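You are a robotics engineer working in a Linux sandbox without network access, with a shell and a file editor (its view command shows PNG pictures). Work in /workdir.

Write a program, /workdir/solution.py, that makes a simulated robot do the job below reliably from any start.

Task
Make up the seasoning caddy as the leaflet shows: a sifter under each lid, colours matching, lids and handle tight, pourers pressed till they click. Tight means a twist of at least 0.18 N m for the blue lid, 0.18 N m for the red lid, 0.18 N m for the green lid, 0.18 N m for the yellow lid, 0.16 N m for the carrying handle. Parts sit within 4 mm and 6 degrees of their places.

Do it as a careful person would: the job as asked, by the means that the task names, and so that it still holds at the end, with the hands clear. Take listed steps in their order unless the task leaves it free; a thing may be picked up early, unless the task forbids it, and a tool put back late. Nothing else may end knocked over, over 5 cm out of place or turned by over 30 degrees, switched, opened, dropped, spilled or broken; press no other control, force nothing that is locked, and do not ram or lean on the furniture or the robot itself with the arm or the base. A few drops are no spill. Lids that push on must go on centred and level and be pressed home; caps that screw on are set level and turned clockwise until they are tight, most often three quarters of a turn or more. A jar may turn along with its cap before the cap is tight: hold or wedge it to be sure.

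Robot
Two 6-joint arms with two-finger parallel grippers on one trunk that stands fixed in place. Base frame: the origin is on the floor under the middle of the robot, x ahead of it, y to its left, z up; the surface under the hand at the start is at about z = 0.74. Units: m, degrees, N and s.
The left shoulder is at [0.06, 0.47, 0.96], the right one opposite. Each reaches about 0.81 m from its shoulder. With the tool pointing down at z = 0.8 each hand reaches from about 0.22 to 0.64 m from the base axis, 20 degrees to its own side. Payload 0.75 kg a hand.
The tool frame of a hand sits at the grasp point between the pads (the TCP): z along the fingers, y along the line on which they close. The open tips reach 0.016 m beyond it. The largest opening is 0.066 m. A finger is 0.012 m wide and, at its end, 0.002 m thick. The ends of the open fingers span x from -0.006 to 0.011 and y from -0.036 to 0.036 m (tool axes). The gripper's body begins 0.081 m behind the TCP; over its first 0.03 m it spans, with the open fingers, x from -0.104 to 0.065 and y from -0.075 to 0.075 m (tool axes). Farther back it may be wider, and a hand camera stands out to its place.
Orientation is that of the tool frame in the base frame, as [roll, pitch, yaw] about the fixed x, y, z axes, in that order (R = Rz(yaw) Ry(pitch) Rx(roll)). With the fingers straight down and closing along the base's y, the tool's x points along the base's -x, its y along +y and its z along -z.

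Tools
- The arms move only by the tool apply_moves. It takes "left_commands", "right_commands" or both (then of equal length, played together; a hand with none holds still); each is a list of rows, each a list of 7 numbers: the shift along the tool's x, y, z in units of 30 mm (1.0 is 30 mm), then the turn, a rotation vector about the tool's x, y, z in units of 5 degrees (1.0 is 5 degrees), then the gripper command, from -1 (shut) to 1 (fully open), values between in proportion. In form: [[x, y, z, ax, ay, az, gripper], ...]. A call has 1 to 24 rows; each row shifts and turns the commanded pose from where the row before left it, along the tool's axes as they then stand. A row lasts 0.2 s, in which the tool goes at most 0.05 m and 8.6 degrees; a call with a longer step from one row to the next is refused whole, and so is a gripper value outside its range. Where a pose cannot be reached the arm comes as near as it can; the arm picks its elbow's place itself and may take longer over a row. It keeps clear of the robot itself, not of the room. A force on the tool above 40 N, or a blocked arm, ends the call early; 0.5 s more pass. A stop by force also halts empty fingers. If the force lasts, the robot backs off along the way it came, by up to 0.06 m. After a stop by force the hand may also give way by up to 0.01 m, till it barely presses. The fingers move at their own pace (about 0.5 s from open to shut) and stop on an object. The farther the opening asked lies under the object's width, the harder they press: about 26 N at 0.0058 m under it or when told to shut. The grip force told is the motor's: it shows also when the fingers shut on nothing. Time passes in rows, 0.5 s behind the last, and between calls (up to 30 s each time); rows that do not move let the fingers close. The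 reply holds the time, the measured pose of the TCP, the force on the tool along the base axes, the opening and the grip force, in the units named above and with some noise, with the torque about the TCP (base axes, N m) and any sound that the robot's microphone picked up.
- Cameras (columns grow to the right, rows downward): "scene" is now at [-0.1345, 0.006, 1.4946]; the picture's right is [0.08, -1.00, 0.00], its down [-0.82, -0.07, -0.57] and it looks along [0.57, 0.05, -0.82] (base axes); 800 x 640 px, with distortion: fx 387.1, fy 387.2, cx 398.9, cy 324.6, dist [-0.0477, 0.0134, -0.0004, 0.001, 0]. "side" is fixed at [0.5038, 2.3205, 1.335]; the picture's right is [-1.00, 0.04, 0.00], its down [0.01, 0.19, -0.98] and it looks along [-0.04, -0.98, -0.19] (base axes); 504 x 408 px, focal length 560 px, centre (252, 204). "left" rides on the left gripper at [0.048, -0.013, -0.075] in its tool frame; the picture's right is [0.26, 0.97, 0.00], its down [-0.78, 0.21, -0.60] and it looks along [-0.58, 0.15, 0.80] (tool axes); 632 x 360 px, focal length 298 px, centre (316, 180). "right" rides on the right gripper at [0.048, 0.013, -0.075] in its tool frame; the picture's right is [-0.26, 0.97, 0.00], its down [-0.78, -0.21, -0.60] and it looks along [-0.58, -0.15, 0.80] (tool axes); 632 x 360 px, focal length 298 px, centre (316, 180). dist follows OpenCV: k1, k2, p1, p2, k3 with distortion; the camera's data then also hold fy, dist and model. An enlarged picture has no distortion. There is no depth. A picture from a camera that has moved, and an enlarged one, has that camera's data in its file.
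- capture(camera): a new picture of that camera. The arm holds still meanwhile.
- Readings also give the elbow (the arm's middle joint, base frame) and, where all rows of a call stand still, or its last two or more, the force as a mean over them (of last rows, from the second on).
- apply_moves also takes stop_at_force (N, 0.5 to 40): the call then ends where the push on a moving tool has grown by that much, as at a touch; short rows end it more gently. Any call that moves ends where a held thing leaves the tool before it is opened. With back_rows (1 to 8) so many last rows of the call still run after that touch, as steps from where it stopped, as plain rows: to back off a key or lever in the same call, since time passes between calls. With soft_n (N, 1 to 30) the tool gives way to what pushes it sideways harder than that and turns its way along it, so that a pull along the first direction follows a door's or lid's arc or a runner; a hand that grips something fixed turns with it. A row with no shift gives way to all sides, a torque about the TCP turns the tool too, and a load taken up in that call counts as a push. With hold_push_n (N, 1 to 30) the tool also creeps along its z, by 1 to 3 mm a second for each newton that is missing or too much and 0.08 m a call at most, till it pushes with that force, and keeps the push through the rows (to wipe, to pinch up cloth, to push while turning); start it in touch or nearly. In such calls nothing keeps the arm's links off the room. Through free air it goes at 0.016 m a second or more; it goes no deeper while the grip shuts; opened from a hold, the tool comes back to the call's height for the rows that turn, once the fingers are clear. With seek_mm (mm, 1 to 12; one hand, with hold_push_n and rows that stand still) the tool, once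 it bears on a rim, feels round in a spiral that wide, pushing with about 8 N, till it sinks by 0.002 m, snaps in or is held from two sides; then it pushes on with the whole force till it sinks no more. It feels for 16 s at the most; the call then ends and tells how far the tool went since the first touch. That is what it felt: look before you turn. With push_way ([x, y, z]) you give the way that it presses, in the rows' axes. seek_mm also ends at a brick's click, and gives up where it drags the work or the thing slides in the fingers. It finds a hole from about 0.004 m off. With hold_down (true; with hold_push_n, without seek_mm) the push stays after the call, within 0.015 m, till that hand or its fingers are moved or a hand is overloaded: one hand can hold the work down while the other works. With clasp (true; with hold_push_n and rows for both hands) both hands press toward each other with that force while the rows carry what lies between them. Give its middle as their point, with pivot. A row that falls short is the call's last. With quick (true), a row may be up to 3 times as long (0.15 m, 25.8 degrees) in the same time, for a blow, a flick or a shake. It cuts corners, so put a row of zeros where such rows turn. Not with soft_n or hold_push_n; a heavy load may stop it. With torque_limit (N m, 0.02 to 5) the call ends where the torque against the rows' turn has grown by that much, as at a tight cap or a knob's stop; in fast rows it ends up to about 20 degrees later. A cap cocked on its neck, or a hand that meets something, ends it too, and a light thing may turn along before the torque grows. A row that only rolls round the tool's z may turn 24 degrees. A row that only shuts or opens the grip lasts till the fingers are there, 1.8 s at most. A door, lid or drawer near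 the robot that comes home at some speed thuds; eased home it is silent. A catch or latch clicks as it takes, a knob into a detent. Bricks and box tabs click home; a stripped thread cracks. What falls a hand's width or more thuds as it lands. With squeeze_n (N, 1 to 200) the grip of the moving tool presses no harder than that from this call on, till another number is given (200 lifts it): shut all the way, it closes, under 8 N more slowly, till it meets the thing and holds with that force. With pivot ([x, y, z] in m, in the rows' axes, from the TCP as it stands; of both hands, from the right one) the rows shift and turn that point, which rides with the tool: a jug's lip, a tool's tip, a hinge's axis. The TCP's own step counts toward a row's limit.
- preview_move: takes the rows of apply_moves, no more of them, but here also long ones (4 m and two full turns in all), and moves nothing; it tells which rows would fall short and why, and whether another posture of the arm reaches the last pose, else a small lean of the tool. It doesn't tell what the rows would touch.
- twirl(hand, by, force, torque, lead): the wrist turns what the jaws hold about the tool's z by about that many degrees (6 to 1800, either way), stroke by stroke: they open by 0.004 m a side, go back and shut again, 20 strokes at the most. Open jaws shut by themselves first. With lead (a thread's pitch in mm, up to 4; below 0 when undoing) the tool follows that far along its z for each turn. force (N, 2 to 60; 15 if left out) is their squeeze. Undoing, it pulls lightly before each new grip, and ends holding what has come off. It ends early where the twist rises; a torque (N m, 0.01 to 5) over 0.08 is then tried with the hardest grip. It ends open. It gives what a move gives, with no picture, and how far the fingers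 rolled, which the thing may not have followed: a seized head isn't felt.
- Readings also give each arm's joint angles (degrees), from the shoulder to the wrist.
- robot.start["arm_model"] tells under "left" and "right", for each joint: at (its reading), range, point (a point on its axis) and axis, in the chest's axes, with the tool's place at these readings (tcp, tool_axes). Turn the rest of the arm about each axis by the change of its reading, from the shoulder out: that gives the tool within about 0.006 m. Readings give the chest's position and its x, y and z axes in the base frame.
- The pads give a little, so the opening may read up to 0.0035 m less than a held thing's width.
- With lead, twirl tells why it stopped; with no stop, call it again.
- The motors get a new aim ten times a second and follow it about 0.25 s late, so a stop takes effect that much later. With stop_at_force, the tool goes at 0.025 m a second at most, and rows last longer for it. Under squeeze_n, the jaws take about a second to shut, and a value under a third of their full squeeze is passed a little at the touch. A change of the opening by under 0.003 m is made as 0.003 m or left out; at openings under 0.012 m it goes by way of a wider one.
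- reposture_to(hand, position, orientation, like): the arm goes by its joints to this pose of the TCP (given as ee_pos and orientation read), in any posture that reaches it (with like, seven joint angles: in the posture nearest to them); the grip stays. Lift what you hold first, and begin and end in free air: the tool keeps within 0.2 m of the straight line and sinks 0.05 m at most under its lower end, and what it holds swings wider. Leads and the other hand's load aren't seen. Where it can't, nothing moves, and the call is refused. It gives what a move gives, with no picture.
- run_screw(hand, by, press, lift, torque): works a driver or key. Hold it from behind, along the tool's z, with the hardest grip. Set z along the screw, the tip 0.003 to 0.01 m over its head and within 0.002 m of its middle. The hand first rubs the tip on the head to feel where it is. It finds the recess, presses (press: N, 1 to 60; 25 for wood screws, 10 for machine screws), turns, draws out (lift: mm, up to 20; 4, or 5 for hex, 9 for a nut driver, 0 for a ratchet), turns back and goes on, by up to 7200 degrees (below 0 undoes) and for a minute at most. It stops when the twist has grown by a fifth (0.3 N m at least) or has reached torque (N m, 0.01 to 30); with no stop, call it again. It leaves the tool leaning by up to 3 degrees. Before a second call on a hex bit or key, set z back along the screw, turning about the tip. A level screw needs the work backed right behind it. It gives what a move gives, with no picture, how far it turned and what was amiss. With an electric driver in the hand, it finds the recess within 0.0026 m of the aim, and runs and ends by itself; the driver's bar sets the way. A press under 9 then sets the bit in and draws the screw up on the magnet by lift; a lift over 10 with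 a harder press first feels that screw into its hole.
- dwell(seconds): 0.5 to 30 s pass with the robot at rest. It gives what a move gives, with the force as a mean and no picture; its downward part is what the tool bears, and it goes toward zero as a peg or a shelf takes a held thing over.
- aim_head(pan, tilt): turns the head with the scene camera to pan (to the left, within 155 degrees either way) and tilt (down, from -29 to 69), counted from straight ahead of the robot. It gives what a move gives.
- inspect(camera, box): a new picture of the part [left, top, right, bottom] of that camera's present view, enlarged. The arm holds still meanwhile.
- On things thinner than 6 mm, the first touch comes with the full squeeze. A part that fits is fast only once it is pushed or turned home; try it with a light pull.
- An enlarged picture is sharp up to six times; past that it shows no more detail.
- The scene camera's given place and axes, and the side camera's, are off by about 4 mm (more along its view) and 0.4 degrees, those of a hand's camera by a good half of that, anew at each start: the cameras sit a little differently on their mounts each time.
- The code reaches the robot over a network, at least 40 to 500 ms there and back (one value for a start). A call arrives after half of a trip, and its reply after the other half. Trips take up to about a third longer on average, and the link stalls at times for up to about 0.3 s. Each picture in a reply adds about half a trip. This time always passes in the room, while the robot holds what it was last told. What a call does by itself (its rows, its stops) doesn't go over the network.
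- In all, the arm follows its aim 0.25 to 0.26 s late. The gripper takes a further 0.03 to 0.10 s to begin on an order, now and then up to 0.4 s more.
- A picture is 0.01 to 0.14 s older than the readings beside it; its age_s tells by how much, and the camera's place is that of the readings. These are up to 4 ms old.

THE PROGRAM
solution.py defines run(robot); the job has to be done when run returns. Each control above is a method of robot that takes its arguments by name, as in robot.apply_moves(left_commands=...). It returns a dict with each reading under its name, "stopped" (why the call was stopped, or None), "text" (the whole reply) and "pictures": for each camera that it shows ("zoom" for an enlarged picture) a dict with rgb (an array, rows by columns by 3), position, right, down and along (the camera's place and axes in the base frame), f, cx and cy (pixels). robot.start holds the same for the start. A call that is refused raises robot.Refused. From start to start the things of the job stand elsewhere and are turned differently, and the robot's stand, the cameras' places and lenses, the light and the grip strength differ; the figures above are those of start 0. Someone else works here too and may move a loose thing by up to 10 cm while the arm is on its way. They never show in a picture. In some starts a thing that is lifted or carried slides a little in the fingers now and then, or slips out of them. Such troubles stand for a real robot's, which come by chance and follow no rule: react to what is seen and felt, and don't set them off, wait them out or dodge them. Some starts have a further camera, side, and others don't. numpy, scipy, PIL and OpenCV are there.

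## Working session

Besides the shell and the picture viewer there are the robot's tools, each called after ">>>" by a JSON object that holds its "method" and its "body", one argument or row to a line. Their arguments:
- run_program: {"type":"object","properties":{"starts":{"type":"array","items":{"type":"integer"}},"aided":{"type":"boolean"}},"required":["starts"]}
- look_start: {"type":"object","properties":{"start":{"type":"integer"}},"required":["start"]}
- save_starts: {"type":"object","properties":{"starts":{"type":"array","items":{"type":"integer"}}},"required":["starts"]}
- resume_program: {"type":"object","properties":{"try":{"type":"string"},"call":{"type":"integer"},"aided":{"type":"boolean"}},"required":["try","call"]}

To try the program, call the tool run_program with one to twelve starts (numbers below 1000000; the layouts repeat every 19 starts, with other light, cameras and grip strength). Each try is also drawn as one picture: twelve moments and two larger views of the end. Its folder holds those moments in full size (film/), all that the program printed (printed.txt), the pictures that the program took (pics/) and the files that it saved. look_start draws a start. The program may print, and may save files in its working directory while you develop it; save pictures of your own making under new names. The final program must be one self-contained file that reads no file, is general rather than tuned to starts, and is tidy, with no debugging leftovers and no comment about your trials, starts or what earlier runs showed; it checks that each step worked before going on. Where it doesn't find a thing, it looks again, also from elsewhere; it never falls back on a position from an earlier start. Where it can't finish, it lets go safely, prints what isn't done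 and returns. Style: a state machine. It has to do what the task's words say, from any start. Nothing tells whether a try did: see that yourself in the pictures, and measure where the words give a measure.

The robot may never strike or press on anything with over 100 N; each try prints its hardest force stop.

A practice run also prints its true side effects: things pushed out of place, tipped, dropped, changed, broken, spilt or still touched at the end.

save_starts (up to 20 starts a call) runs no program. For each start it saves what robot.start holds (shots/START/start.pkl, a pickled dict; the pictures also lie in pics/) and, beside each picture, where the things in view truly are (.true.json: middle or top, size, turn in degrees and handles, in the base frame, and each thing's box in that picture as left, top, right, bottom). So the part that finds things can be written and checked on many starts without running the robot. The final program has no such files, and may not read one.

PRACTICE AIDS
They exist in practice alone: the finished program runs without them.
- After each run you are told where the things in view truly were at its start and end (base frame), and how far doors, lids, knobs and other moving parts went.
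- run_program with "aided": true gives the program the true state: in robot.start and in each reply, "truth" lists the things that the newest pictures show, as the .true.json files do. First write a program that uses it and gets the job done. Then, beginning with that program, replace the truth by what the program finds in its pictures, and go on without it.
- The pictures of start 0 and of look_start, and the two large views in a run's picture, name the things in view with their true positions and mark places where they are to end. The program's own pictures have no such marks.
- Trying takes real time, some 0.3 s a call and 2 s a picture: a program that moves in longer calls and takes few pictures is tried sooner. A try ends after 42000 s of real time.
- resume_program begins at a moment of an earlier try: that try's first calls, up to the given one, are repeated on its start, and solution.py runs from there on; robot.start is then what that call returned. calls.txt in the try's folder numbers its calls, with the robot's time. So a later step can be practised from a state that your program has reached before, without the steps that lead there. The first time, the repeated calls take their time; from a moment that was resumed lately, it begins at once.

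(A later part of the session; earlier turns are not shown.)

```bash
cd /workdir && cat src/60_plan* 
```

```text
# ---------------------------------------------------------------- planning

# How a part is gripped: at which heights along it, how far the fingertips reach past its axis there,
# and at which angles in degrees between the fingers and that axis. The best choices come first.
Grip = namedtuple("Grip", "heights overlap angles")
GRIPS = {
    "jar": Grip((0.043,), 0.008, (20, 30, 40, 10, 0)),
    "cruet": Grip((0.062,), 0.008, (20, 30, 40, 10, 0)),
    "holder": Grip((0.045,), 0.008, (20, 30, 40, 10, 0)),
    "sifter": Grip((0.007,), 0.0035, (0, 10, 20, 30, 40, -20, -35)),
    "lid": Grip((0.014, 0.0175), 0.008, (0, 10, 20, 30, 40, -20, -35)),
    "pourer": Grip((0.016,), 0.005, (30, 45, 20, 55, 65, 75, 90, -45, -55, -65)),
    "handle": Grip((0.133,), 0.008, (-70, -60, -80, -90, -100, 0, 10)),
}
# Further grips that serve to move a part to another spot.
RELAY_GRIPS = GRIPS | {"handle": Grip((0.09, 0.11, 0.06, 0.035), 0.004, (90, 75, 105, 60, 120, -90, -75, -105, -60, -120))}
# A fallen part is gripped near its middle, at whatever angle lets the hand turn it up again.
FALLEN_GRIPS = {kind: Grip((height,), 0.006, (45, 30, 60, 15, -45, -30, -60, 75, 90, -75, 105, -105, 120, -120, 135, -135))
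                for kind, height in {"jar": 0.037, "cruet": 0.045, "holder": 0.033, "lid": 0.012}.items()}
JAR_HOLD = Grip((0.027, 0.024), 0.007, (50, 57, 64))
TURNS = {"lid": Grip((0.014,), 0.008, (0, 10, 20, 30)), "handle": Grip((0.134,), 0.008, (0, 10, 20))}
PRESS = Grip((0.022,), 0.0, (0, 10, 20, 30))
TIGHTEN = Grip((0.016, 0.018), 0.007, (20, 30, 40, 50))
# Walls beside the caddy's wells that the fingers can pinch: middle, direction and thickness.
Wall = namedtuple("Wall", "x y yaw width")
WALLS = [Wall(x, -0.038, 90 * DEG, 0.0236) for x in (0.0, -0.072, 0.072)] + [Wall(0.05, 0.0656, 0.0, 0.0188)]
# Where both hands reach all of the caddy: near the robot, lengthwise, its jars toward the right hand.
WORK_POSE, WORK_LEEWAY = np.array([0.38, 0.08, -8 * DEG]), np.array([0.025, 0.025, 6 * DEG])

Grasp = namedtuple("Grasp", "height overlap angle")
Stance = namedtuple("Stance", "cost hand grasp p R q opening")


def grasps(grip):
    return [Grasp(height, grip.overlap, angle * DEG) for height in grip.heights for angle in grip.angles]


def grasp_point(part, grasp, R):
    """Where the TCP lies when the tool, with the axes R, grips the part so."""
    return part.at(grasp.height) - R @ [FINGER_X, 0, TIP - grasp.overlap]


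def clearance(part, stance):
    """How far a hand must rise from a stance for its fingertips to be well over the part."""
    return part.rings()[..., 2].max() + 0.018 - (stance.p + TIP * stance.R[:, 2])[2]


def grasp_axes(part, grasp, spin):
    frame = np.eye(3) if part.upright else rot_z(bearing(part.axis)) @ rot_y(np.pi / 2)
    return between(frame[:, 2], part.axis) @ frame @ hand_axes(spin, grasp.angle)


def strain(q):
    """What speaks against a posture: an arm near its stretch, and a wrist near its limits."""
    limits = np.r_[q[2] - 45 * DEG, q[4] - 22 * DEG, 112 * DEG - q[4], 70 * DEG - abs(q[3]), 140 * DEG - abs(q[5])]
    return np.maximum(-limits, 0) @ [0.15, 0.15, 0.1, 0.02, 0.02] / DEG


def crowding(relief, points, margins=(0.012, 0.008, 0.006, 0.004, 0.002), costs=(0, 0.3, 0.8, 2, 6)):
    """What speaks against having these points where they are; infinite if they touch something."""
    return next((cost for margin, cost in zip(margins, costs) if relief.clears(points, margin)), np.inf)


def finger_crowding(relief, point, points):
    """The crowding of fingers that grip at a point. Where there is no other way, they may brush a tray's rim."""
    past = relief.past_rim(point, points)
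    cost = crowding(relief, points) if past < 0 else np.inf
    if cost == np.inf and -0.006 < past < RIM / 2 and points[:, 2].min() > TRAY_FLOOR + 0.002:
        return 12 + 1000 * past + crowding(relief, np.maximum(points, (-1, -1, Tray.LEVEL + 0.002)))
    return cost


def stance_at(hand, relief, part, grasp, R, rise, near=WRIST_DOWN):
    """The stance in which a hand with the axes R grips a part and can rise straight up; None if it cannot."""
    p, R = hand.placing(part.p, R, part.axis) if hand.held else (grasp_point(part, grasp, R), R)
    q = hand.solve(p, R, near, 2 * DEG)
    top = None if q is None else hand.solve(p + rise * UP, R, q, 0.5 * DEG)
    if top is None:
        return None
    cost = strain(q) + crowding(relief, hand.body(q) - 0.005 * UP, (0.024, 0.016, 0.01), (0, 0.5, 2))
    cost += 3 * sum(alike(R, axes) for axes in hand.mishaps)
    width = width_at(part, grasp.height)
    best = (np.inf, None)
    for gap, penalty in ((0.016, 0), (0.011, 0.6), (0.007, 2)):
        if cost + penalty < best[0]:
            points = p + fingers(width + gap) @ R.T + 0.001 * UP
            best = min(best, (cost + penalty + finger_crowding(relief, part.at(grasp.height), points), width + gap),
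                       key=lambda option: option[0])
    return Stance(best[0], hand, grasp, p, R, q, best[1]) if best[1] else None


def stances(hand, relief, part, grasp, rise, step=10 * DEG):
    """The stances for a grasp all round a part, best first."""
    key, found = (hand, part, grasp, rise, step), []
    if key in relief.stances:
        return relief.stances[key]
    for spin in np.arange(0, 2 * np.pi, step):
        R = grasp_axes(part, grasp, spin)
        # Fingers that close level, or nearly, keep a lying part from rolling away.
        roll = abs(np.arcsin(R[2, 1]))
        stance = roll < 35 * DEG and (part.upright or R[2, 2] < 0) and stance_at(hand, relief, part, grasp, R, rise)
        if stance:
            found.append(stance._replace(cost=stance.cost + 4 * roll + 0.2 * abs(stance.q[5])))
    return relief.stances.setdefault(key, sorted(found, key=lambda stance: stance.cost))


def awkwardness(grip, grasp):
    """What speaks against a grasp wherever it is made: how far down it stands among the grip's choices."""
    return 0.4 * grip.angles.index(round(grasp.angle / DEG)) + 0.8 * grip.heights.index(grasp.height)


def plan_pick(hands, relief, part, grip):
    """Stances in which to take hold of a part, best first."""
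    found = [stance._replace(cost=stance.cost + awkwardness(grip, grasp))
             for hand in hands for grasp in grasps(grip) for stance in stances(hand, relief, part, grasp, 0.04)[:2]]
    return sorted(found, key=lambda stance: stance.cost)


def relay_grip(part):
    return (RELAY_GRIPS | FALLEN_GRIPS if part.fallen else RELAY_GRIPS)[part.kind]


def plan_transfer(hands, relief, part, target, grip):
    """The cost and the pair of stances that best pick a part up and set it down as target; or None."""
    best = (np.inf, None, None)
    for pick in plan_pick(hands, relief, part, grip):
        for place in stances(pick.hand, relief, target, pick.grasp, 0.035)[:4] if pick.cost < best[0] else []:
            cost = pick.cost + place.cost + 0.2 * norm(place.q - pick.q)
            best = min(best, (cost, pick, place), key=lambda option: option[0])
    return best if best[1] else None


def free_spots(world, relief, part, toward, lying=False):
    """The part set down on bare, flat places, those nearest to a point first; as it usually rests, or else lying."""
    front, yaws = world.edge.p[0] + 0.05, np.arange(0, 360, 60) * DEG
    floor = world.floor(level_grid((front, -0.5), (0.6, 0.7), TABLE, 0.04).reshape(-1, 3))
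    floor = floor[floor[:, 2] < TOP]
    rooms = {z: relief.bare_room(z + 0.001) for z in (TABLE, TRAY_FLOOR)}
    for point in floor[np.argsort(norm(floor - at_height(toward, TABLE)))]:
        for spot in [part.laid(point, axis) for axis in heading(yaws)] if lying else \
                resting_poses(Part(part.kind, part.colour), point, yaws):
            core = np.linspace(spot.p, spot.at(spot.height), 8)
            if rooms[point[2]][relief.cells(core)].min() > part.radius + 0.018 and core[:, 0].min() > front - 0.001:
                yield spot


def plan_relay(world, hands, relief, part, target, lying=False):
    """The cost and the stances of a transfer to a spot from which a hand can seat the part, and that spot; or None.

    A fallen part that cannot be stood up at once is first laid so that it can.
    """
    options, grip = [], relay_grip(part)
    for giver in hands:
        toward = np.array([0.38, (giver.shoulder[1] + target.p[1]) / 2])
        spots = free_spots(world, relief, part, toward, lying) if plan_pick([giver], relief, part, grip) else []
        for spot in itertools.islice(spots, 30):
            if lying:
                second = plan_transfer([giver], relief, spot, spot.laid(world.floor(spot.mark), UP), grip)
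            else:
                second = plan_transfer(hands, relief, spot, target, GRIPS[part.kind])
            first = second and plan_transfer([giver], relief, part, spot, grip)
            if first:
                options.append((first[0] + second[0] + 3 * norm(spot.p - part.p), *first[1:], spot))
    if not options and part.fallen and not lying:
        return plan_relay(world, hands, relief, part, target, lying=True)
    return min(options, key=lambda option: option[0], default=None)


def sweeps(hand, relief, part, grasp, step):
    """Runs of stances in which a hand turns an upright part clockwise, by a step from each to the next."""
    runs = []
    for spin in np.arange(0, -4 * np.pi, -step):
        last = runs[-1][-1].q if runs and runs[-1] else WRIST_DOWN
        stance = stance_at(hand, relief, part, grasp, grasp_axes(part, grasp, spin), 0.025, last)
        if stance and runs and (not runs[-1] or np.abs(stance.q - last).max() < 3 * step):
            runs[-1].append(stance)
        else:
            runs.append([])
    return [run for run in runs if len(run) > 1]


def swept(run):
    """The angle through which a run of stances turns."""
    return sum(norm(rot_vector(b.R @ a.R.T)) for a, b in itertools.pairwise(run))


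def plan_stroke(hands, relief, part):
    """The longest easy run of stances that turns a part clockwise; or None."""
    best = (0.0, None)
    for hand, grasp in itertools.product(hands, grasps(TURNS[part.kind])):
        for run in sweeps(hand, relief, part, grasp, 7.5 * DEG):
            worth = (len(run) - 1) / (4 + np.mean([stance.cost for stance in run]))
            best = max(best, (worth, run), key=lambda option: option[0])
    return best[1]


def gap_between(a, b, opening_a, opening_b):
    """The least distance between two hands in these stances."""
    first, second = (s.hand.points(s.q, opening) for s, opening in ((a, opening_a), (b, opening_b)))
    return cKDTree(first).query(second, distance_upper_bound=0.05)[0].min()


def plan_tightening(hands, relief, jar, lid):
    """A stance that holds a jar, a short run of stances in which the other hand turns its lid, and the cost."""
    best = (np.inf, None, None)
    width = 2 * jar.radius
    for holder, turner in itertools.permutations(hands):
        holds = [stance for grasp in grasps(JAR_HOLD) for stance in stances(holder, relief, jar, grasp, 0.055, 4 * DEG)[:8]]
        runs = [run[k:k + 5] for grasp in grasps(TIGHTEN) if holds
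                for run in sweeps(turner, relief, lid, grasp, 5 * DEG) for k in range(len(run) - 4)]
        runs = {(run[0].grasp, round(run[0].q[5], 3)): run for run in runs}.values()
        pairs = [(hold.cost + awkwardness(JAR_HOLD, hold.grasp) + awkwardness(TIGHTEN, run[0].grasp)
                  + np.mean([stance.cost for stance in run]), hold, run) for hold in holds for run in runs]
        for cost, hold, run in sorted(pairs, key=lambda pair: pair[0]):
            if cost >= best[0]:
                break
            if unit(hold.R[:2, 2]) @ unit(run[2].R[:2, 2]) < -0.7:
                gap = min(gap_between(hold, stance, width, stance.opening) for stance in run[::2])
                cost += 400 * max(0.015 - gap, 0) if gap > 0.0065 else np.inf
                best = min(best, (cost, hold, run), key=lambda option: option[0])
    return best if best[1] else None


def raised(hand, q, z):
    """Joint readings with the TCP lifted to this height, drawn toward the shoulder as far as that needs."""
    p, R = hand.pose(q)
    outward = heading(q[0])
    options = (hand.solve(at_height(p, z) - back * outward, R, q) for back in np.arange(0, 0.2, 0.005))
    return q if z <= p[2] else next((found for found in options if found is not None), None)


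def viewpoint(relief, stance, point, height):
    """Joint readings at least this high over a stance from which the camera sees a point well; or None."""
    hand, lean = stance.hand, rot_vector(between(-UP, stance.R[:, 2]))
    for less, z, share in itertools.product((0, 0.4, 0.8), height + np.arange(0, 0.12, 0.012), (1.0, 0.6, 0.0)):
        p, R = stance.p + z * UP, rot(-less * lean) @ stance.R
        # The point is to show midway between the fingers, and not beyond their tips.
        x, y, _ = (point - p) @ R
        shift = np.linalg.lstsq(R[:2, :2].T, [share * max(x + 0.008, 0), y], rcond=0.2)[0]
        q = hand.solve(p + np.r_[shift, 0], R, stance.q)
        if q is not None and hand.frames(q, point) and relief.clears(hand.points(q, OPEN), 0.008, 0.008):
            return q
    return None


def plan_lookouts(world, hand, aside):
    """Spots all over a hand's half of the table, each with joint readings from which its camera sees it aslant.

    As far as the arm allows, the line of sight is turned by the angle aside from the way to the spot.
    """
    relief, (lens, axes) = Relief(world), hand.mount()
    for y, x in itertools.product(-hand.side * np.array([0.0, 0.2, 0.4, 0.6]), (0.32, 0.56)):
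        spot = np.array([x, y + world.caddy.p[1] / 2, TABLE])
        for way, tilt in itertools.product(aside + np.array([0, -40, 40, -80, 80, -120, 120]) * DEG, (10 * DEG, 0)):
            R = hand_axes(bearing(spot - hand.shoulder) + way, tilt)
            q = hand.solve(spot - 0.34 * R @ axes @ unit([0, -0.15, 1]) - R @ lens, R, margin=5 * DEG)
            if q is not None and relief.clears(hand.points(q, OPEN), 0.03, 0.03):
                yield spot, q
                break


def plan_route(hand, relief, start, end, opening, others=None):
    """Joint readings to pass, up, across and down, that keep a hand and its load clear of things; or None."""
    tree = None if others is None else cKDTree(others)

    def gap(points):
        return np.inf if tree is None else tree.query(points, distance_upper_bound=0.05)[0].min()

    def passable(a, b, margin, above):
        count = int(max(norm(hand.pose(a)[0] - hand.pose(b)[0]) / 0.012, np.abs(a - b).max() / (5 * DEG))) + 2
        for q in np.linspace(a, b, count)[1:-1]:
            points = hand.points(q, opening)
            if not relief.clears(points, margin, above) or gap(points) < least_gap:
                return False
            if hand.held and hand.held.kind in ("jar", "cruet", "holder") and not hand.held.fallen:
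                if hand.carried(hand.pose(q)).axis[2] < np.cos(14 * DEG):
                    return False
        return True

    least_gap = min(0.03, *(0.8 * gap(hand.points(q, opening)) for q in (start, end)))
    low, high = sorted(hand.pose(q)[0][2] for q in (start, end))
    for z in np.arange(low, max(high, 1.1), 0.025):
        a, b = raised(hand, start, z), raised(hand, end, z)
        if a is not None and b is not None and passable(a, b, 0.016, 0.015):
            if passable(start, a, 0.002, 0.0) and passable(b, end, 0.002, 0.0):
                return [start, a, b, end]
    return None


def work_cost(world, x, y, yaw):
    """What speaks against working on the caddy at these poses: distance from WORK_POSE, and overhang."""
    off = np.stack([x - WORK_POSE[0], y - WORK_POSE[1], wrap(yaw - WORK_POSE[2])], -1) / WORK_LEEWAY
    front = x - np.abs(np.cos(yaw)) * Caddy.HALF[0] - np.abs(np.sin(yaw)) * Caddy.HALF[1]
    return np.sum(off * off, -1) + (np.maximum(world.edge.p[0] - front, 0) / 0.025) ** 4


def plan_slide(world):
    """Poses through which the caddy slides to where it is best worked on; None if it stands well enough."""
    here = world.caddy.state
    if work_cost(world, *here) < 1.5:
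        return None
    steps = np.array([0.01, 0.01, 5 * DEG])
    counts = np.array([41, 41, 72])
    index = np.indices(counts).reshape(3, -1).T
    poses = here + (index - counts // 2) * steps
    rim = np.array([row[0] for row in rectangle_edges(Caddy.HALF, 0.015)] + list(box(*zip(-Caddy.HALF, Caddy.HALF), (0, 0), 1)))
    relief = Relief(world, caddy=False)
    bare = relief.bare_room(TABLE + 0.002)
    room = np.empty(len(poses))
    for k, yaw in enumerate(poses[:counts[2], 2]):
        room[k::counts[2]] = bare[relief.cells(poses[k::counts[2], None] + rim @ rot_z(yaw).T)].min(1)
    room = np.minimum(room, poses[:, 0] - world.edge.p[0] - 0.06)
    toll = 1 + 8 * np.exp(-np.maximum(room, -0.01) / 0.005)
    start = np.ravel_multi_index(counts // 2, counts)
    usable = room >= min(0.003, room[start] - 0.002)
    links = []
    for move in itertools.product((-1, 0, 1), repeat=3):
        a = np.nonzero(usable)[0]
        to = index[a] + move
        b = np.ravel_multi_index(to.T, counts, mode=("clip", "clip", "wrap"))
        keep = usable[b] & (a != b)
        links.append(((toll[a] + toll[b])[keep] * norm(move * steps * [1, 1, 0.13]), a[keep], b[keep]))
    length, a, b = (np.concatenate(column) for column in zip(*links))
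    way, before = csgraph.dijkstra(csr_matrix((length, (a, b)), (len(poses),) * 2), indices=start, return_predecessors=True)
    cost = work_cost(world, *poses.T) + 200 * np.maximum(0.02 - room, 0)
    goal = np.argmin(cost + 3 * way)
    if cost[start] < cost[goal] + 1.5:
        return None
    path = [goal]
    while path[-1] != start:
        path.append(before[path[-1]])
    path = poses[path[::-1]]
    path[:, 2] = np.unwrap(path[:, 2])
    path[1:-1] = (path[:-2] + path[1:-1] + path[2:]) / 3
    return [Caddy(*pose) for pose in path]


def pinch_pose(caddy, wall, flip, angle):
    R = hand_axes(caddy.yaw + wall.yaw + flip, angle)
    return caddy.at(wall.x, wall.y, -0.003) - R @ [FINGER_X, 0, TIP - 0.0055], R


def plan_pinch(world, hands, path):
    """The hand and the pinch that take the caddy farthest along a path, and how many of its poses that is."""
    around, loaded = Relief(world, caddy=False), Relief(world)
    best = (0.0, None, None, 0)
    for hand, wall, flip, angle in itertools.product(hands, WALLS, (0, np.pi), np.array([0, 12, 24, 36]) * DEG):
        qs = []
        for caddy in path:
            p, R = pinch_pose(caddy, wall, flip, angle)
            q = hand.solve(p, R, qs[-1] if qs else WRIST_DOWN, 2 * DEG)
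            if q is None or hand.solve(p + 0.04 * UP, R, q) is None or not around.clears(hand.body(q), 0.016, 0.008):
                break
            qs.append(q)
        if len(qs) > min(3, len(path) - 1) and loaded.clears(hand.points(qs[0], wall.width + 0.016) + 0.012 * UP, 0.004):
            worth = len(qs) / (4 + 50 * np.hypot(wall.x, wall.y) + 3 * angle + np.mean([strain(q) for q in qs]))
            best = max(best, (worth, hand, (wall, flip, angle), len(qs)), key=lambda option: option[0])
    return best[1:]
```

```bash
cd /workdir && cat src/30_view* && cat exp/dev.py exp/full.py exp/drops.py && cat dv.py && cat t76.py t75.py && ls runs | tail -30
```

```text
# ---------------------------------------------------------------- pictures

class View:
    """A picture with its camera's place p and axes R (right, down, along)."""

    def __init__(self, picture, pose=None, gain=(1, 1, 1)):
        self.raw = np.asarray(picture["rgb"])
        self.rgb = self.raw.astype(np.float32) * np.float32(gain)
        self.size = np.array(self.raw.shape[1::-1])
        self.focal = np.array([picture["f"], picture.get("fy", picture["f"])], float)
        self.centre = np.array([picture["cx"], picture["cy"]], float) - 0.5
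        self.dist = picture.get("dist")
        u, _, vt = np.linalg.svd(np.array([picture["right"], picture["down"], picture["along"]], float).T)
        self.p, self.R = pose or (np.array(picture["position"], float), u @ vt)
        self.hidden = np.zeros(self.raw.shape[:2], np.float32)

    def moved(self, x, about):
        """The same picture, its camera turned by x[:3] about a point and shifted by x[3:]."""
        view, turn = copy.copy(self), rot(x[:3])
        view.p, view.R = about + turn @ (self.p - about) + x[3:], turn @ self.R
        return view

    def project(self, points):
        d = (np.asarray(points, float) - self.p) @ self.R
        n = d[..., :2] / np.maximum(d[..., 2:], 1e-3)
        if self.dist is not None:
            k1, k2, p1, p2, k3 = self.dist
            x, y = n[..., 0], n[..., 1]
            r2 = np.minimum(x * x + y * y, 4.0)
            g = 1 + r2 * (k1 + r2 * (k2 + r2 * k3))
            n = np.stack([x * g + 2 * p1 * x * y + p2 * (r2 + 2 * x * x),
                          y * g + 2 * p2 * x * y + p1 * (r2 + 2 * y * y)], -1)
        return n * self.focal + self.centre

    def ray(self, pixels):
        n = (np.asarray(pixels, float) - self.centre) / self.focal
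        if self.dist is not None:
            n = cv2.undistortPoints(n.reshape(-1, 1, 2), np.eye(3), np.array(self.dist, float)).reshape(n.shape)
        return np.concatenate([n, np.ones_like(n[..., :1])], -1) @ self.R.T

    def on_level(self, pixels, z):
        """The points at height z that these pixels show."""
        d = self.ray(pixels)
        return self.p + d * ((z - self.p[2]) / d[..., 2])[..., None]

    def scale(self, point):
        """Pixels to the metre at this point."""
        return self.focal[0] / max((point - self.p) @ self.R[:, 2], 0.02)

    def shows(self, pixels, margin=2):
        inside = np.all((pixels > margin) & (pixels < self.size - 1 - margin), -1)
        return inside & (sample(self.hidden, pixels) < 0.01)

    def without(self, parts):
        """The same view with these parts, and what lies behind them, marked as unseen."""
        view = copy.copy(self)
        view.hidden = self.hidden.copy()
        for part in parts:
            part.hide_in(view)
        return view

    def hide(self, points, grow=0):
        """Marks what lies behind the convex hull of these points as unseen."""
        points = points[(points - self.p) @ self.R[:, 2] > 0.01]
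        if len(points) < 3:
            return
        pixels = np.clip(self.project(points), -5000, 5000).astype(np.int32)
        hull = cv2.convexHull(pixels)
        cv2.fillConvexPoly(self.hidden, hull, 1.0)
        if grow:
            cv2.polylines(self.hidden, [hull], True, 1.0, 2 * int(grow) + 1)


def sample(image, pixels):
    """The image's values at these pixels, interpolated."""
    pixels = np.asarray(pixels, np.float32)
    shape = pixels.shape[:-1]
    count = int(np.prod(shape))
    flat = np.zeros((-(-max(count, 1) // 1024) * 1024, 2), np.float32)
    flat[:count] = pixels.reshape(-1, 2)
    out = cv2.remap(image, flat.reshape(-1, 1024, 2), None, cv2.INTER_LINEAR, borderMode=cv2.BORDER_REPLICATE)
    return out.reshape(len(flat), -1)[:count].reshape(shape + image.shape[2:])


def blur(image, sigma):
    return cv2.GaussianBlur(image, (0, 0), sigma)


def chroma(rgb):
    """Colour apart from brightness: red against green, and yellow against blue."""
    r, g, b = np.moveaxis(np.asarray(rgb, np.float32), -1, 0)
    total = r + g + b + 30
    return np.stack([(r - g) / total, (0.5 * (r + g) - b) / total], -1)


def level_grid(low, high, z, cell):
    """Points of a level rectangle, x down its rows and y along them."""
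    x, y = np.meshgrid(np.arange(low[0], high[0], cell), np.arange(low[1], high[1], cell), indexing="ij")
    return np.stack([x, y, np.full_like(x, z)], -1)


def edge_normals(view, points, inward, along):
    """Unit steps in the picture across edges that run along `along`, to the side of inward."""
    start = view.project(points)
    normal = unit(view.project(points + 1e-4 * along) - start)[:, ::-1] * [1, -1]
    return normal * np.where(np.sum((view.project(points + 1e-4 * inward) - start) * normal, 1) < 0, -1, 1)[:, None]


def trace(view, points, inward, along, reach, colour):
    """Looks for an edge across each point, within reach pixels.

    The edges run along `along`, and inward points to the side that has this colour.
    Returns the pixels found, the edges' normals, which points found an edge and which were in sight.
    """
    start, normal = view.project(points), edge_normals(view, points, inward, along)
    tangent = normal[:, ::-1] * [1, -1]
    steps = np.arange(-np.ceil(reach) - 3, np.ceil(reach) + 3.01, 0.5)
    grid = start[:, None] + normal[:, None] * steps[:, None]
    colours = sum(sample(view.rgb, grid + k * tangent[:, None]) for k in (-1.5, -0.5, 0.5, 1.5)) / 4
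    colours = cv2.GaussianBlur(colours, (7, 1), 1.2, sigmaY=0.01)
    slope = norm(colours[:, 6:-4] - colours[:, 4:-6])
    steps = steps[5:-5]
    score = slope * np.exp(-0.5 * (steps / reach) ** 2) * outline_rating(colour, colours[:, 10:], colours[:, :-10])
    score[:, [0, -1]] = 0
    score[:, 1:-1] *= (slope[:, 1:-1] >= slope[:, 2:]) & (slope[:, 1:-1] >= slope[:, :-2])
    rows, best = np.arange(len(points)), np.clip(score.argmax(1), 1, len(steps) - 2)
    a, b, c = (slope[rows, best + k] for k in (-1, 0, 1))
    shift = np.clip(0.25 * (a - c) / np.minimum(a - 2 * b + c, -1e-6), -0.25, 0.25)
    found = start + normal * (steps[best] + shift)[:, None]
    seen = view.shows(start) & view.shows(found + 2 * normal) & view.shows(found - 2 * normal)
    return found, normal, seen & (score[rows, best] > 2.5), seen


def misfit(view, points, found, normal):
    """How many pixels each point lies off the edge that was found for it."""
    return np.sum((view.project(points) - found) * normal, 1)


# ---------------------------------------------------------------- colours and outlines

# Each paint with the faintest tint and the leeway in hue, in degrees, that are taken for it.
Paint = namedtuple("Paint", "rgb faintest leeway")
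PAINT = {"blue": Paint((55, 95, 170), 0.06, 26), "red": Paint((180, 55, 50), 0.08, 15),
         "green": Paint((70, 135, 75), 0.04, 40), "yellow": Paint((210, 175, 55), 0.09, 13),
         "orange": Paint((200, 110, 45), 0.11, 13), "wood": Paint((160, 125, 75), 0.06, 13)}
BAMBOO = np.array([165.0, 143.0, 111.0])
ROOM_GREY = np.array([112.0, 115.0, 118.0])
# The contrast that is put down for an edge out of sight.
UNSEEN = 0.25


def likeness(rgb, colour):
    """How much these pixels look like a colour, from 0 to 1."""
    tint, light = chroma(rgb), np.mean(rgb, -1)
    if colour != "bamboo" and colour not in PAINT:
        grey = np.clip((0.1 - norm(tint)) / 0.04, 0, 1)
        return np.float32(grey * np.clip((95 - light) / 30, 0, 1) if colour == "black" else grey)
    own = chroma(BAMBOO if colour == "bamboo" else PAINT[colour].rgb)
    along, across = tint @ unit(own), tint @ unit(own[::-1] * [1, -1])
    if colour == "bamboo":
        # In the shade the wood's tint grows stronger.
        off = along - norm(own)
        return np.float32(np.exp(-0.5 * np.hypot(off / np.where(off > 0, 0.06, 0.04), across / 0.035) ** 3))
    strength = np.clip(along / PAINT[colour].faintest - 1, 0, 1)
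    return np.float32(strength * np.exp(-0.5 * (np.arctan2(across, along) / (PAINT[colour].leeway * DEG)) ** 4))


def outline_rating(colour, inner, outer):
    """How well the colours on both sides of an edge suit the outline of a piece of this colour."""
    own = likeness(inner, colour)
    if colour in PAINT:
        return own * (1.15 - likeness(outer, colour))
    if colour == "white":
        return own * (np.min(inner, -1) > np.min(outer, -1))
    if colour == "black":
        return own * (np.mean(inner, -1) < np.mean(outer, -1))
    if colour == "steel":
        return 0.6 + 0.4 * own
    if colour == "cream":
        yellower = np.clip((chroma(inner) - chroma(outer))[..., 1] / 0.02, 0, 1)
        return own * (yellower + (np.mean(inner, -1) > np.mean(outer, -1))) / 2
    return own


class Outlined:
    """A thing that is made out by its edges.

    Its edges(eye) lists what an eye sees of them, as (points, way into the piece, way along the edge, colour).
    """

    def trace(self, view, reach):
        """Its edge points that a view shows, with the pixels and normals found, and how many were in sight."""
        results, seen = [(np.zeros((0, 3)), np.zeros((0, 2)), np.zeros((0, 2)))], 0
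        for points, inward, along, colour in self.edges(view.p):
            found, normal, good, in_sight = trace(view, points, inward, along, reach, colour)
            results.append((points[good], found[good], normal[good]))
            seen += in_sight.sum()
        return (*(np.concatenate(column) for column in zip(*results)), seen)

    def in_sight(self, view):
        """How many of its edge points lie where a view could show them."""
        return sum(view.shows(view.project(group[0])).sum() for group in self.edges(view.p))

    def plainness(self, view):
        """How plainly a view shows its outline just where it is (0 to 1)."""
        return self.contrast(view, np.zeros((1, 3)), min(0.0015, 2.5 / view.scale(self.p)))[0]

    def clarity(self, view):
        """Like plainness, but for just those of its edges that are in sight."""
        count = sum(len(group[0]) for group in self.edges(view.p))
        return UNSEEN + (self.plainness(view) - UNSEEN) * count / (self.in_sight(view) + 8)

    def match(self, view):
        """How surely a view shows it just here (0 to 1): by its plainness, and by the share of edges found in place."""
        slack = max(1.2, 0.0007 * view.scale(self.p))
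        points, found, normal, seen = self.trace(view, slack + 1)
        return (self.plainness(view) + np.sum(np.abs(misfit(view, points, found, normal)) < slack) / (seen + 8)) / 2

    def evidence(self, view):
        """How many more of its edges a view bears out than would match by chance."""
        return (self.match(view) - 0.55) * self.in_sight(view)

    def contrast(self, view, shifts, width, stride=1):
        """How plainly a view shows its outline, this wide, with the thing moved by each of these shifts (0 to 1)."""
        total, count = np.zeros(len(shifts)), 0
        for *group, colour in self.edges(view.p):
            points, inward, along = (column[::stride] for column in group)
            pixels = view.project(points + shifts[:, None])
            across = max(1.5, width * view.scale(points[0])) * edge_normals(view, points, inward, along)
            inner, outer = (sample(view.rgb, pixels + way * across) for way in (1, -1))
            plain = np.minimum(norm(inner - outer) / 35, 1) * np.minimum(outline_rating(colour, inner, outer), 1)
            total += np.where(view.shows(pixels), plain, UNSEEN).sum(1)
            count += len(points)
        return total / max(count, 1)


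def search(view, poses, reach, step, stride=1, plane=np.eye(3)):
    """The best match in a view among these poses of a thing, and its contrast.

    Each pose is shifted within reach along the first two axes of plane.
    """
    reach = np.broadcast_to(reach, 2)
    shifts = level_grid(-reach, reach + 1e-6, 0, step).reshape(-1, 3) @ plane.T
    scores = np.array([pose.contrast(view, shifts, 0.8 * step, stride) for pose in poses])
    k, j = np.unravel_index(scores.argmax(), scores.shape)
    return poses[k].shifted(shifts[j]), scores[k, j]
import pickle, time, sys, types, os, glob
from PIL import Image
np.set_printoptions(precision=2,suppress=True,linewidth=200)
class Proxy:
    def __init__(s,robot): s.attach(robot); s.n=0; s.start=dict(robot.start); s.t=0
    def attach(s,robot): s.__dict__['robot']=robot; s.Refused=robot.Refused
    def __getstate__(s): return dict(n=s.n,t=s.t,start={k:v for k,v in s.start.items() if k!='pictures'})
    def __setstate__(s,d): s.__dict__.update(d)
    def __getattr__(s,name):
        f=getattr(s.__dict__['robot'],name)
        def call(**k):
            s.n+=1; r=f(**k); s.last=r; s.t=r.get('t',s.t)
            odd=[l for l in r['text'].split('\n') if l and not l.startswith(('left','right','t:','chest','head','truth','mean','stops so far'))] if name in('apply_moves','dwell') else []
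            if odd: log('TEXT',str(odd)[:300])
            return r
        return call
def _register():
    m=types.ModuleType(__name__); m.__dict__.update(globals()); sys.modules[__name__]=m
_LOG=open('dev.log','a') if 'runs' in os.getcwd() else sys.stdout
JOB=[None]
def log(*a): print('[%d %.0fs]'%(JOB[0].robot.n,JOB[0].robot.t) if JOB[0] else '',*a,file=_LOG,flush=True)
def checkpoint(job,name=''):
    _register(); keep=[h.sightings for h in job.hands]
    for h in job.hands: h.sightings=[]
    wide=job.eye.wide; job.eye.wide=copy.copy(wide or job); job.eye.wide.rgb=job.eye.wide.hidden=job.eye.wide.raw=None; pickle.dump(job,open(f'ck_{job.robot.n}.pkl','wb')); job.eye.wide=wide; log('checkpoint',name,'%dMB'%(__import__('resource').getrusage(0).ru_maxrss//1024))
    for h,k in zip(job.hands,keep): h.sightings=k
def restore(robot,run,n):
    _register(); job=pickle.load(open(glob.glob(f'/workdir/runs/{run}*/ck_{n}.pkl')[0],'rb')); job.robot.attach(robot); JOB[0]=job
    return job
def dump(name,obj):
    _register(); pickle.dump(obj,open(name+'.pkl','wb'))
def truth_now(job,*names):
    T=job.robot.capture(camera='scene').get('truth') or []
    for t in T:
        if any(n in t['name'] for n in names): log('   truth',t['name'],t['centre'],t['yaw'],t['tilt'])
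def shot(tag,v,*parts):
    im=np.ascontiguousarray(np.clip(v.rgb*(1-.35*v.hidden[...,None]),0,255).astype(np.uint8))
    for p in parts:
        for g in p.edges(v.p):
            for u in v.project(g[0]):
                if np.all(np.abs(u)<5000): cv2.circle(im,(int(round(u[0])),int(round(u[1]))),1,(255,0,255),-1)
    cv2.putText(im,'%d %s'%(JOB[0].robot.n,tag),(5,20),0,.6,(255,255,0),2)
    Image.fromarray(im).save('v_%04d_%s.jpg'%(JOB[0].robot.n,tag),quality=88)
def keep(tag,v,**k):
    v2=copy.copy(v); gain=v.rgb.reshape(-1,3).sum(0)/v.raw.reshape(-1,3).sum(0); v2.rgb=None; v2.hidden=np.packbits(v.hidden>0); v2.raw=cv2.imencode('.png',v.raw)[1]
    dump('k_%04d_%s'%(JOB[0].robot.n,tag),dict(view=v2,gain=gain,**k))
def _wrap(owner,name,after):
    if 'runs' not in os.getcwd(): return
    f=owner[name] if isinstance(owner,dict) else getattr(owner,name)
< truncated lines 296-356 >
...ame__
        if name in('fetch','place','screw','press','tighten','recover','finish','relay','search'): checkpoint(job,name+' '+job.doing())
        t0=time.process_time()
        try: state=state()
        except (Trouble,job.robot.Refused) as trouble:
            log('TROUBLE',name,job.doing(),trouble); print(f'{job.doing()}: {trouble}'); job.failures[len(job.steps)]+=1; state=job.recover
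    return state
def begin(robot):
    job=Job(Proxy(robot)); JOB[0]=job; return job
def only(job,*keys): job.steps=[(p,s) for p,s in ASSEMBLY if (p.kind,s) in keys or p.kind in keys]
_follow0=Arm.follow
def _follow_logged(self,qs,force=(0,0,0),torque=(0,0,0),free=True,**k):
    q0,aim0,play=self.q.copy(),self.aim.copy(),self.play.copy()
    r=_follow0(self,qs,force,torque,free,**k)
    if 'runs' in os.getcwd():
        with open('follow.pkl','ab') as f: pickle.dump(dict(n=self.robot.n,hand=self.name,q0=q0,aim0=aim0,play=play,qs=np.array(qs),q=self.q,aim=self.aim,free=free,force=force,held=self.held and self.held.kind,F=self.force,T=self.torque,stop=r),f)
    return r
Arm.follow=_follow_logged
VERBOSE=False
_turn0=Job.turn
def _turn(self,run,cap,push,feel):
    log('  turn',run[0].hand.name,'tilt %.0f'%(run[0].grasp.angle/DEG),'x%d'%len(run),'open %.0f'%(run[0].opening*1e3),'to go %.1f'%(self.to_go(cap)*1e3),push)
    return _turn0(self,run,cap,push,feel)
Job.turn=_turn
_ease0=Hand.ease
def _ease(h):
    log('    ease Fz',h.force[2],'twists',np.array(TW)); TW.clear(); _ease0(h)
Hand.ease=_ease
def run(robot):
    job=begin(robot); drive(job,job.set_up)
TW=[]; _twist0=Hand.twist
def _twist(h): TW.append(_twist0(h)); return TW[-1]
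Hand.twist=_twist
VERBOSE=False
RNG=np.random.default_rng(int(os.getcwd().split('start')[-1]) if 'runs' in os.getcwd() else 0)
DROPPED=set(); KINDS=('jar','sifter','lid','cruet','pourer','holder','handle')
def drop_on_the_way(job,share):
    hand=job.carrier(); entry=SEATS[hand.held.kind].entry
    options=stances(hand,Relief(job.world),job.target(),hand.grasp,0.03)
    if not options: return
    stance=min(options,key=lambda s:s.cost+0.2*norm(s.q-hand.q))
    q=hand.solve(*job.over_seat(hand,stance.R,entry+0.016),stance.q)
    route=q is not None and plan_route(hand,Relief(job.world),hand.q,q,hand.width)
    if not route: return
    qs=[q for a,b in itertools.pairwise(route) for q in joint_steps(a,b)]
    k=int(share*len(qs)); qs=qs[:k+3]; kind=hand.held.kind
    before=[np.array(t['centre']) for t in job.robot.capture(camera='scene')['truth'] if kind in t['name']]
    log('DROP',hand.held,'row',k,'of',len(qs),'foot',hand.carried(hand.pose(qs[min(k+1,len(qs)-1)])).p*1e3)
    hand.send([q+hand.lead(q) for q in qs],[0 if j<k else hand.width+.008 for j in range(len(qs))]); hand.grip(0.0)
    for t in job.robot.capture(camera='scene')['truth']:
        if kind in t['name'] and all(norm(t['centre']-b)>.002 for b in before): log('LANDED',t['name'],t['centre'],t['tilt'])
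    raise Trouble('dropped on purpose')
_place0=Job.place
def place(job):
    if len(job.steps) not in DROPPED and job.steps[0][0].kind in KINDS:
        DROPPED.add(len(job.steps)); drop_on_the_way(job,RNG.uniform(.1,1))
    return _place0(job)
Job.place=place
def screw(job):
    part,site=job.steps[0]; return job.step_done
Job.screw=screw
def press(job): return job.step_done
Job.press=press
def give_up(job):
    part,site=job.steps[0]; log('GAVEUP',job.doing()); print('GAVE UP',job.doing())
    if any(h.held for h in job.hands): return None
    job.steps=[s for s in job.steps if s is not job.steps[0] and not(s[1]==site and part.kind in('jar','cruet'))]; job.searches=0
    return job.survey
Job.give_up=give_up
def step_done(job):
    log('DONE',job.doing(),'failures',job.failures[len(job.steps)]); job.steps.pop(0); job.searches=0
    for hand in job.hands: hand.mishaps, hand.heard_click = [], False
    return job.survey
Job.step_done=step_done
_down0=Job.set_down
def set_down(job,stance,part):
    log('  set down',part,'lying' if part.fallen else 'up','ang %.0f'%(stance.grasp.angle/DEG),part.p*1e3); _down0(job,stance,part)
    job.robot.capture(camera='scene'); log('     then',true_off(part))
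Job.set_down=set_down
_miss0=find_missing
def find_missing(world,view,parts,around,reach):
    n=len(world.loose); _miss0(world,view,parts,around,reach)
    for f in world.loose[n:]:
        if JOB[0].world: log('  found',type(f).__name__,f,f.middle*1e3,'match %.2f ev %.0f'%(f.match(view),f.evidence(view)),true_off(f)); f.fallen and shot('found',view,f)
def run(robot):
    sys.stdout=open(os.devnull,'w'); job=begin(robot); drive(job,job.set_up)
import pickle,sys,json,glob,os,time
from PIL import Image
from mont import mont
from truth import truth
for _f in sorted(glob.glob('/workdir/src/*.py')): exec(compile(open(_f).read(),_f,'exec'))
np.set_printoptions(precision=4,suppress=True,linewidth=180)
def load(d,n):
    f=glob.glob(f'/workdir/runs/{d}/pics/{n:03d}_*.png')[0]
    p=json.load(open(f[:-3]+'json')); p['rgb']=np.array(Image.open(f).convert('RGB')); return p
class Fake:
    def __init__(s,start): s.start=start
def start(i): return pickle.load(open(f'/workdir/shots/{i}/start.pkl','rb'))
def dots(im,px,col=(255,0,255),r=0):
    for u in np.asarray(px).reshape(-1,2):
        if np.all(np.abs(u)<5000): cv2.circle(im,(int(round(u[0])),int(round(u[1]))),r,col,-1)
    return im

import types
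def unpickle(path):
    m=types.ModuleType('<run_path>'); g=dict(globals())
    for f in ('exp/dev.py',): exec(open('/workdir/'+f).read(),g)
    m.__dict__.update(g); sys.modules['<run_path>']=m
    return pickle.load(open(glob.glob('/workdir/runs/'+path)[0],'rb'))
def sheet(ims,out='tmp/a.png',cols=3):
    h=max(i.shape[0] for i in ims); w=max(i.shape[1] for i in ims)
    ims=[np.pad(np.clip(i,0,255).astype(np.uint8),((0,h-i.shape[0]),(0,w-i.shape[1]),(0,0))) for i in ims]
    ims=ims+[ims[0]*0]*(-len(ims)%cols)
    Image.fromarray(np.vstack([np.hstack(ims[k:k+cols]) for k in range(0,len(ims),cols)])).save(out)
def img(v,k=1): return np.ascontiguousarray(np.clip(v.rgb*k,0,255).astype(np.uint8))
def plane(v,o,u,w,ur,wr,mm=4,k=1,grid=10):
    """resample view on the plane o+a*u+b*w (mm ranges), with a grid"""
    a=np.arange(ur[0],ur[1],1/mm); b=np.arange(wr[1],wr[0],-1/mm)
    P=o+(a[None,:,None]*u+b[:,None,None]*w)*1e-3
    im=np.ascontiguousarray(np.clip(sample(v.rgb,v.project(P))*k,0,255).astype(np.uint8))
    for x in range(-300,300,grid):
        for y in range(-300,300,grid):
            c=(int(round((x-ur[0])*mm)),int(round((wr[1]-y)*mm))); cv2.circle(im,c,2 if x==0 or y==0 else 1,(255,0,255) if (x%50 and y%50) else (0,255,255),-1)
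    return im
def overlay(v,part,half=None,size=360,reach=3):
    c=v.project(part.at(part.height/2)); half=half or int(v.scale(part.p)*max(.045,part.height*.62)); k=size/(2*half)
    M=np.array([[k,0,size/2-k*c[0]],[0,k,size/2-k*c[1]]]); im=cv2.warpAffine(img(v),M,(size,size),flags=cv2.INTER_CUBIC)
    T=lambda px: px*k+M[:,2]
    for g in part.edges(v.p): dots(im,T(v.project(g[0])),(0,255,255),1)
    dots(im,T(part.trace(v,reach)[1]),(255,0,255),1)
    return im
def survey(i): return pickle.load(open(glob.glob(f'/workdir/runs/02[67]_start{19+i}/log.pkl')[0],'rb'))
def views_of(i,true=False):
    """survey views of layout i, corrected on the caddy"""
    L=survey(i); pic=L['scene']
    v=View(pic,gain=ROOM_GREY/np.median(pic['rgb'].reshape(-1,3),0))
    cad,sc=search_caddy(v,np.array([.47,.07]),0.25,np.arange(0,360,3)*DEG); gain=BAMBOO/cad.colour(v)
    z=View(L['middle'],gain=gain); cad,sh=fit_board(z,cad,(0.008,0.006,0.004,0.002))
    if true:
        t=[t for t in L['truth'] if 'caddy' in t['name']][0]; z0=z; c2=Caddy(*t['centre'][:2],cad.yaw)
        z2,e,sh2=register(z.moved(np.r_[0,0,0,c2.p-cad.p],cad.p),c2); cad=c2
    else: z2,e,sh2=register(z,cad)
    out={}
    for k in ('scene','left','middle','right'):
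        out[k]=w=View(L[k],gain=gain); w.p=z2.p; w.R=z2.R
    return out,cad,L['truth'],sh2
def world_of(i):
    d=pickle.load(open('/workdir/tmp/worlds.pkl','rb'))[i]
    w=World(Caddy(*d['caddy'])); w.trays={k:Tray(*s) for k,s in d['trays'].items()}; w.leaflet=Leaflet(*d['leaflet']); w.edge=TableEdge(*d['edge'])
    w.loose=[Part(*p) for p in d['loose']]
    return w,[Hand(Fake(start(i)),n) for n in ('left','right')]
def plot(w,path=(),size=1.6):
    r=Relief(w); im=np.uint8(np.clip((r.grown[0]-.735)*2500,0,255))[:420,150:750][::-1,::-1]
    im=np.ascontiguousarray(cv2.cvtColor(im,cv2.COLOR_GRAY2RGB))
    T=lambda p: np.int32(np.stack([599-((p[...,1]+.9)/.002-150),419-p[...,0]/.002],-1))
    cv2.polylines(im,[T(np.array([w.edge.at(0,-.6),w.edge.at(0,.6)]))],False,(0,0,255),1)
    for k,c in enumerate(path):
        if k%4==0 or k==len(path)-1: cv2.polylines(im,[T(np.array([c.at(x,y) for x,y in((.15,.075),(-.15,.075),(-.15,-.075),(.15,-.075))]))],True,(255,0,0) if k==len(path)-1 else (0,160,0),1)
    if path: dots(im,T(np.array([path[-1].site(n) for n in SPICES])),(255,255,0),3)
    return im[:340]
def follows(run):
    f=open(glob.glob(f'/workdir/runs/{run}*/follow.pkl')[0],'rb'); L=[]
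    while True:
        try: L.append(pickle.load(f))
        except EOFError: return L
def hand_view(run,ck,hand,png):
    """the view of a hand at a checkpoint, from a saved picture"""
    job=unpickle(f'{run}*/ck_{ck}.pkl'); h=[h for h in job.hands if h.name==hand][0]
    f=glob.glob(f'/workdir/runs/{run}*/pics/{png}')[0]; p=json.load(open(f[:-3]+'json')); p['rgb']=np.array(Image.open(f).convert('RGB'))
    v=View(p,h.camera(),h.gain); h.hide_fingers(v); return job,h,v

def kept(path):
    d=unpickle(path[len('/workdir/runs/'):] if path.startswith('/') else path); v=d['view']
    raw=cv2.imdecode(v.raw,1); w=View.__new__(View); w.__dict__.update(v.__dict__); w.raw=raw; w.rgb=raw*np.float32(d['gain'])
    w.hidden=np.float32(np.unpackbits(v.hidden)[:raw.shape[0]*raw.shape[1]].reshape(raw.shape[:2])); d['view']=w
    for k,p in d.items():
        if type(p).__name__=='Part': d[k]=Part(p.kind,p.colour,p.p,p.axis)
    return d
def picture_at(run,call):
    """the picture file of a call"""
    d=glob.glob(f'/workdir/runs/{run}*')[0]; calls=[int(l.split()[0]) for l in open(d+'/calls.txt') if l.split()[-1] in('capture','inspect')]
    pics=sorted(glob.glob(d+'/pics/*.png'),key=lambda f:int(os.path.basename(f).split('_')[0])); pics=[p for p in pics if int(os.path.basename(p).split('_')[0])>0]
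    return dict(zip(calls[::-1],pics[::-1]))[call]
def load_view(run,ck,call,hand):
    """held part at the place checkpoint ck, view at a later call"""
    job=unpickle(f'{run}*/ck_{ck}.pkl'); h=[h for h in job.hands if h.name==hand][0]
    f=picture_at(run,call); p=json.load(open(f[:-3]+'json')); p['rgb']=np.array(Image.open(f).convert('RGB'))
    h.q=[x for x in follows(run) if x['n']<call and x['hand']==hand][-1]['q']
    class R:
        def capture(s,camera): return dict(pictures={camera:p})
    H=Hand.__new__(Hand); H.__dict__.update(h.__dict__); H.robot=R(); H.held=Part(h.held.kind,h.held.colour,h.held.p,h.held.axis)
    return job,H,H.look()
def hand_views(run,lo=0,hi=1e9):
    """(call, job, hand, view) for each hand picture of a run, with the world of the checkpoint before it"""
    d=glob.glob(f'/workdir/runs/{run}*')[0]; calls=[int(l.split()[0]) for l in open(d+'/calls.txt') if l.split()[-1] in('capture','inspect')]
    pics=sorted(glob.glob(d+'/pics/*.png'),key=lambda f:int(os.path.basename(f).split('_')[0])); pics=[p for p in pics if int(os.path.basename(p).split('_')[0])>0]
    cks=sorted(int(f.split('_')[-1][:-4]) for f in glob.glob(d+'/ck_*.pkl')); F=follows(run); cur=None
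    for n,f in sorted(zip(calls[::-1],pics[::-1])):
        name=f.split('_')[-1][:-4]
        if name not in('left','right') or n<cks[0] or not lo<=n<=hi: continue
        ck=max(c for c in cks if c<n)
        if ck!=cur: job=unpickle(f'{run}*/ck_{ck}.pkl'); cur=ck
        h=[h for h in job.hands if h.name==name][0]; p=json.load(open(f[:-3]+'json')); p['rgb']=np.array(Image.open(f).convert('RGB'))
        H=Hand.__new__(Hand); H.__dict__.update(h.__dict__); last=[x for x in F if x['n']<n and x['hand']==name][-1]; H.q=last['q']
        H.robot=types.SimpleNamespace(capture=lambda camera:dict(pictures={camera:p}))
        H.held=h.held and last['held'] and Part(h.held.kind,h.held.colour,h.held.p,h.held.axis); H.width=h.width if H.held else OPEN
        yield n,fresh(job.world),H,H.look()
def fresh(w):
    P=lambda p:Part(p.kind,p.colour,p.p,p.axis)
    W=World(Caddy(*w.caddy.state)); W.trays={k:Tray(*t.state) for k,t in w.trays.items()}; W.leaflet=Leaflet(*w.leaflet.state); W.edge=TableEdge(*w.edge.state)
    W.loose=[P(p) for p in w.loose]; W.fitted={k:P(p) for k,p in w.fitted.items()}; return W
def tile_at(run,call,job):
    f=picture_at(run,call); p=json.load(open(f[:-3]+'json')); p['rgb']=np.array(Image.open(f).convert('RGB'))
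    return View(p,job.eye.pose,job.eye.gain)
def last_job(run,call=1e9):
    cks=sorted(int(f.split('_')[-1][:-4]) for f in glob.glob(f'/workdir/runs/{run}*/ck_*.pkl'))
    return unpickle(f'{run}*/ck_{max(c for c in cks if c<=call)}.pkl')
def shade(v): 
    w=copy.copy(v); w.rgb=v.rgb*(1-.4*v.hidden[...,None]); return w
from dv import *
def hand_of(d):
    H=Hand.__new__(Hand); H.held,H.grasp,H.width,H.name=d['held'],d['grasp'],d['width'],'x'; H.pose=lambda *a:d['pose']; return H
def crop(v,part,point,half=45,size=210):
    c=v.project(point); k=size/(2*half)
    M=np.array([[k,0,size/2-k*c[0]],[0,k,size/2-k*c[1]]]); im=cv2.warpAffine(img(v,1.2),M,(size,size),flags=cv2.INTER_CUBIC)
    for g in part.edges(v.p): dots(im,(v.project(g[0])*k+M[:,2])[::2],(255,0,255),1)
    return im
if __name__=='__main__':
    ims=[]; last=None
    for run,n,kind,f,l in pickle.load(open('tmp/loads.pkl','rb')):
        if kind!='handle': continue
        k=k+1 if run==last else 0; last=run
        if k not in (1,): continue
        d=kept(f); H=hand_of(d); H.see_load(d['view']); p=H.carried()
        im=crop(d['view'],p,p.at(.025),size=300); cv2.putText(im,f'{run[:3]}_{run[9:]} {n} {H.held.axis[1]/DEG:.1f}',(3,14),0,.5,(255,255,0),1); ims.append(im)
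    sheet(ims,cols=6)
from dv import *
# collect all load views: tmp/loads.pkl = list of (run, call, kind, path)
out=[]
for d in sorted(glob.glob('runs/04[678]_*')+glob.glob('runs/052_*')):
    for l in open(d+'/dev.log'):
        if '   load ' in l:
            n=int(l[1:].split()[0]); kind=[k for k in BULK if ' '+k+' ' in l][0]; f=f'{d}/k_{n:04d}_load.pkl'
            if os.path.exists(f): out.append((d[5:],n,kind,'/workdir/'+f,l.strip()))
pickle.dump(out,open('tmp/loads.pkl','wb')); print(Counter(o[2] for o in out))
047_start57
048_start54
048_start55
048_start56
048_start58
048_start63
048_start65
050_start2
050_start3
050_start5
050_start55
051_start11
051_start17
051_start6
051_start8
052_start55
052_start63
052_start65
052_start82
052_start84
052_start93
053_start63
054_start63
055_start63
056_start40
056_start49
056_start53
056_start63
056_start65
056_start84
```

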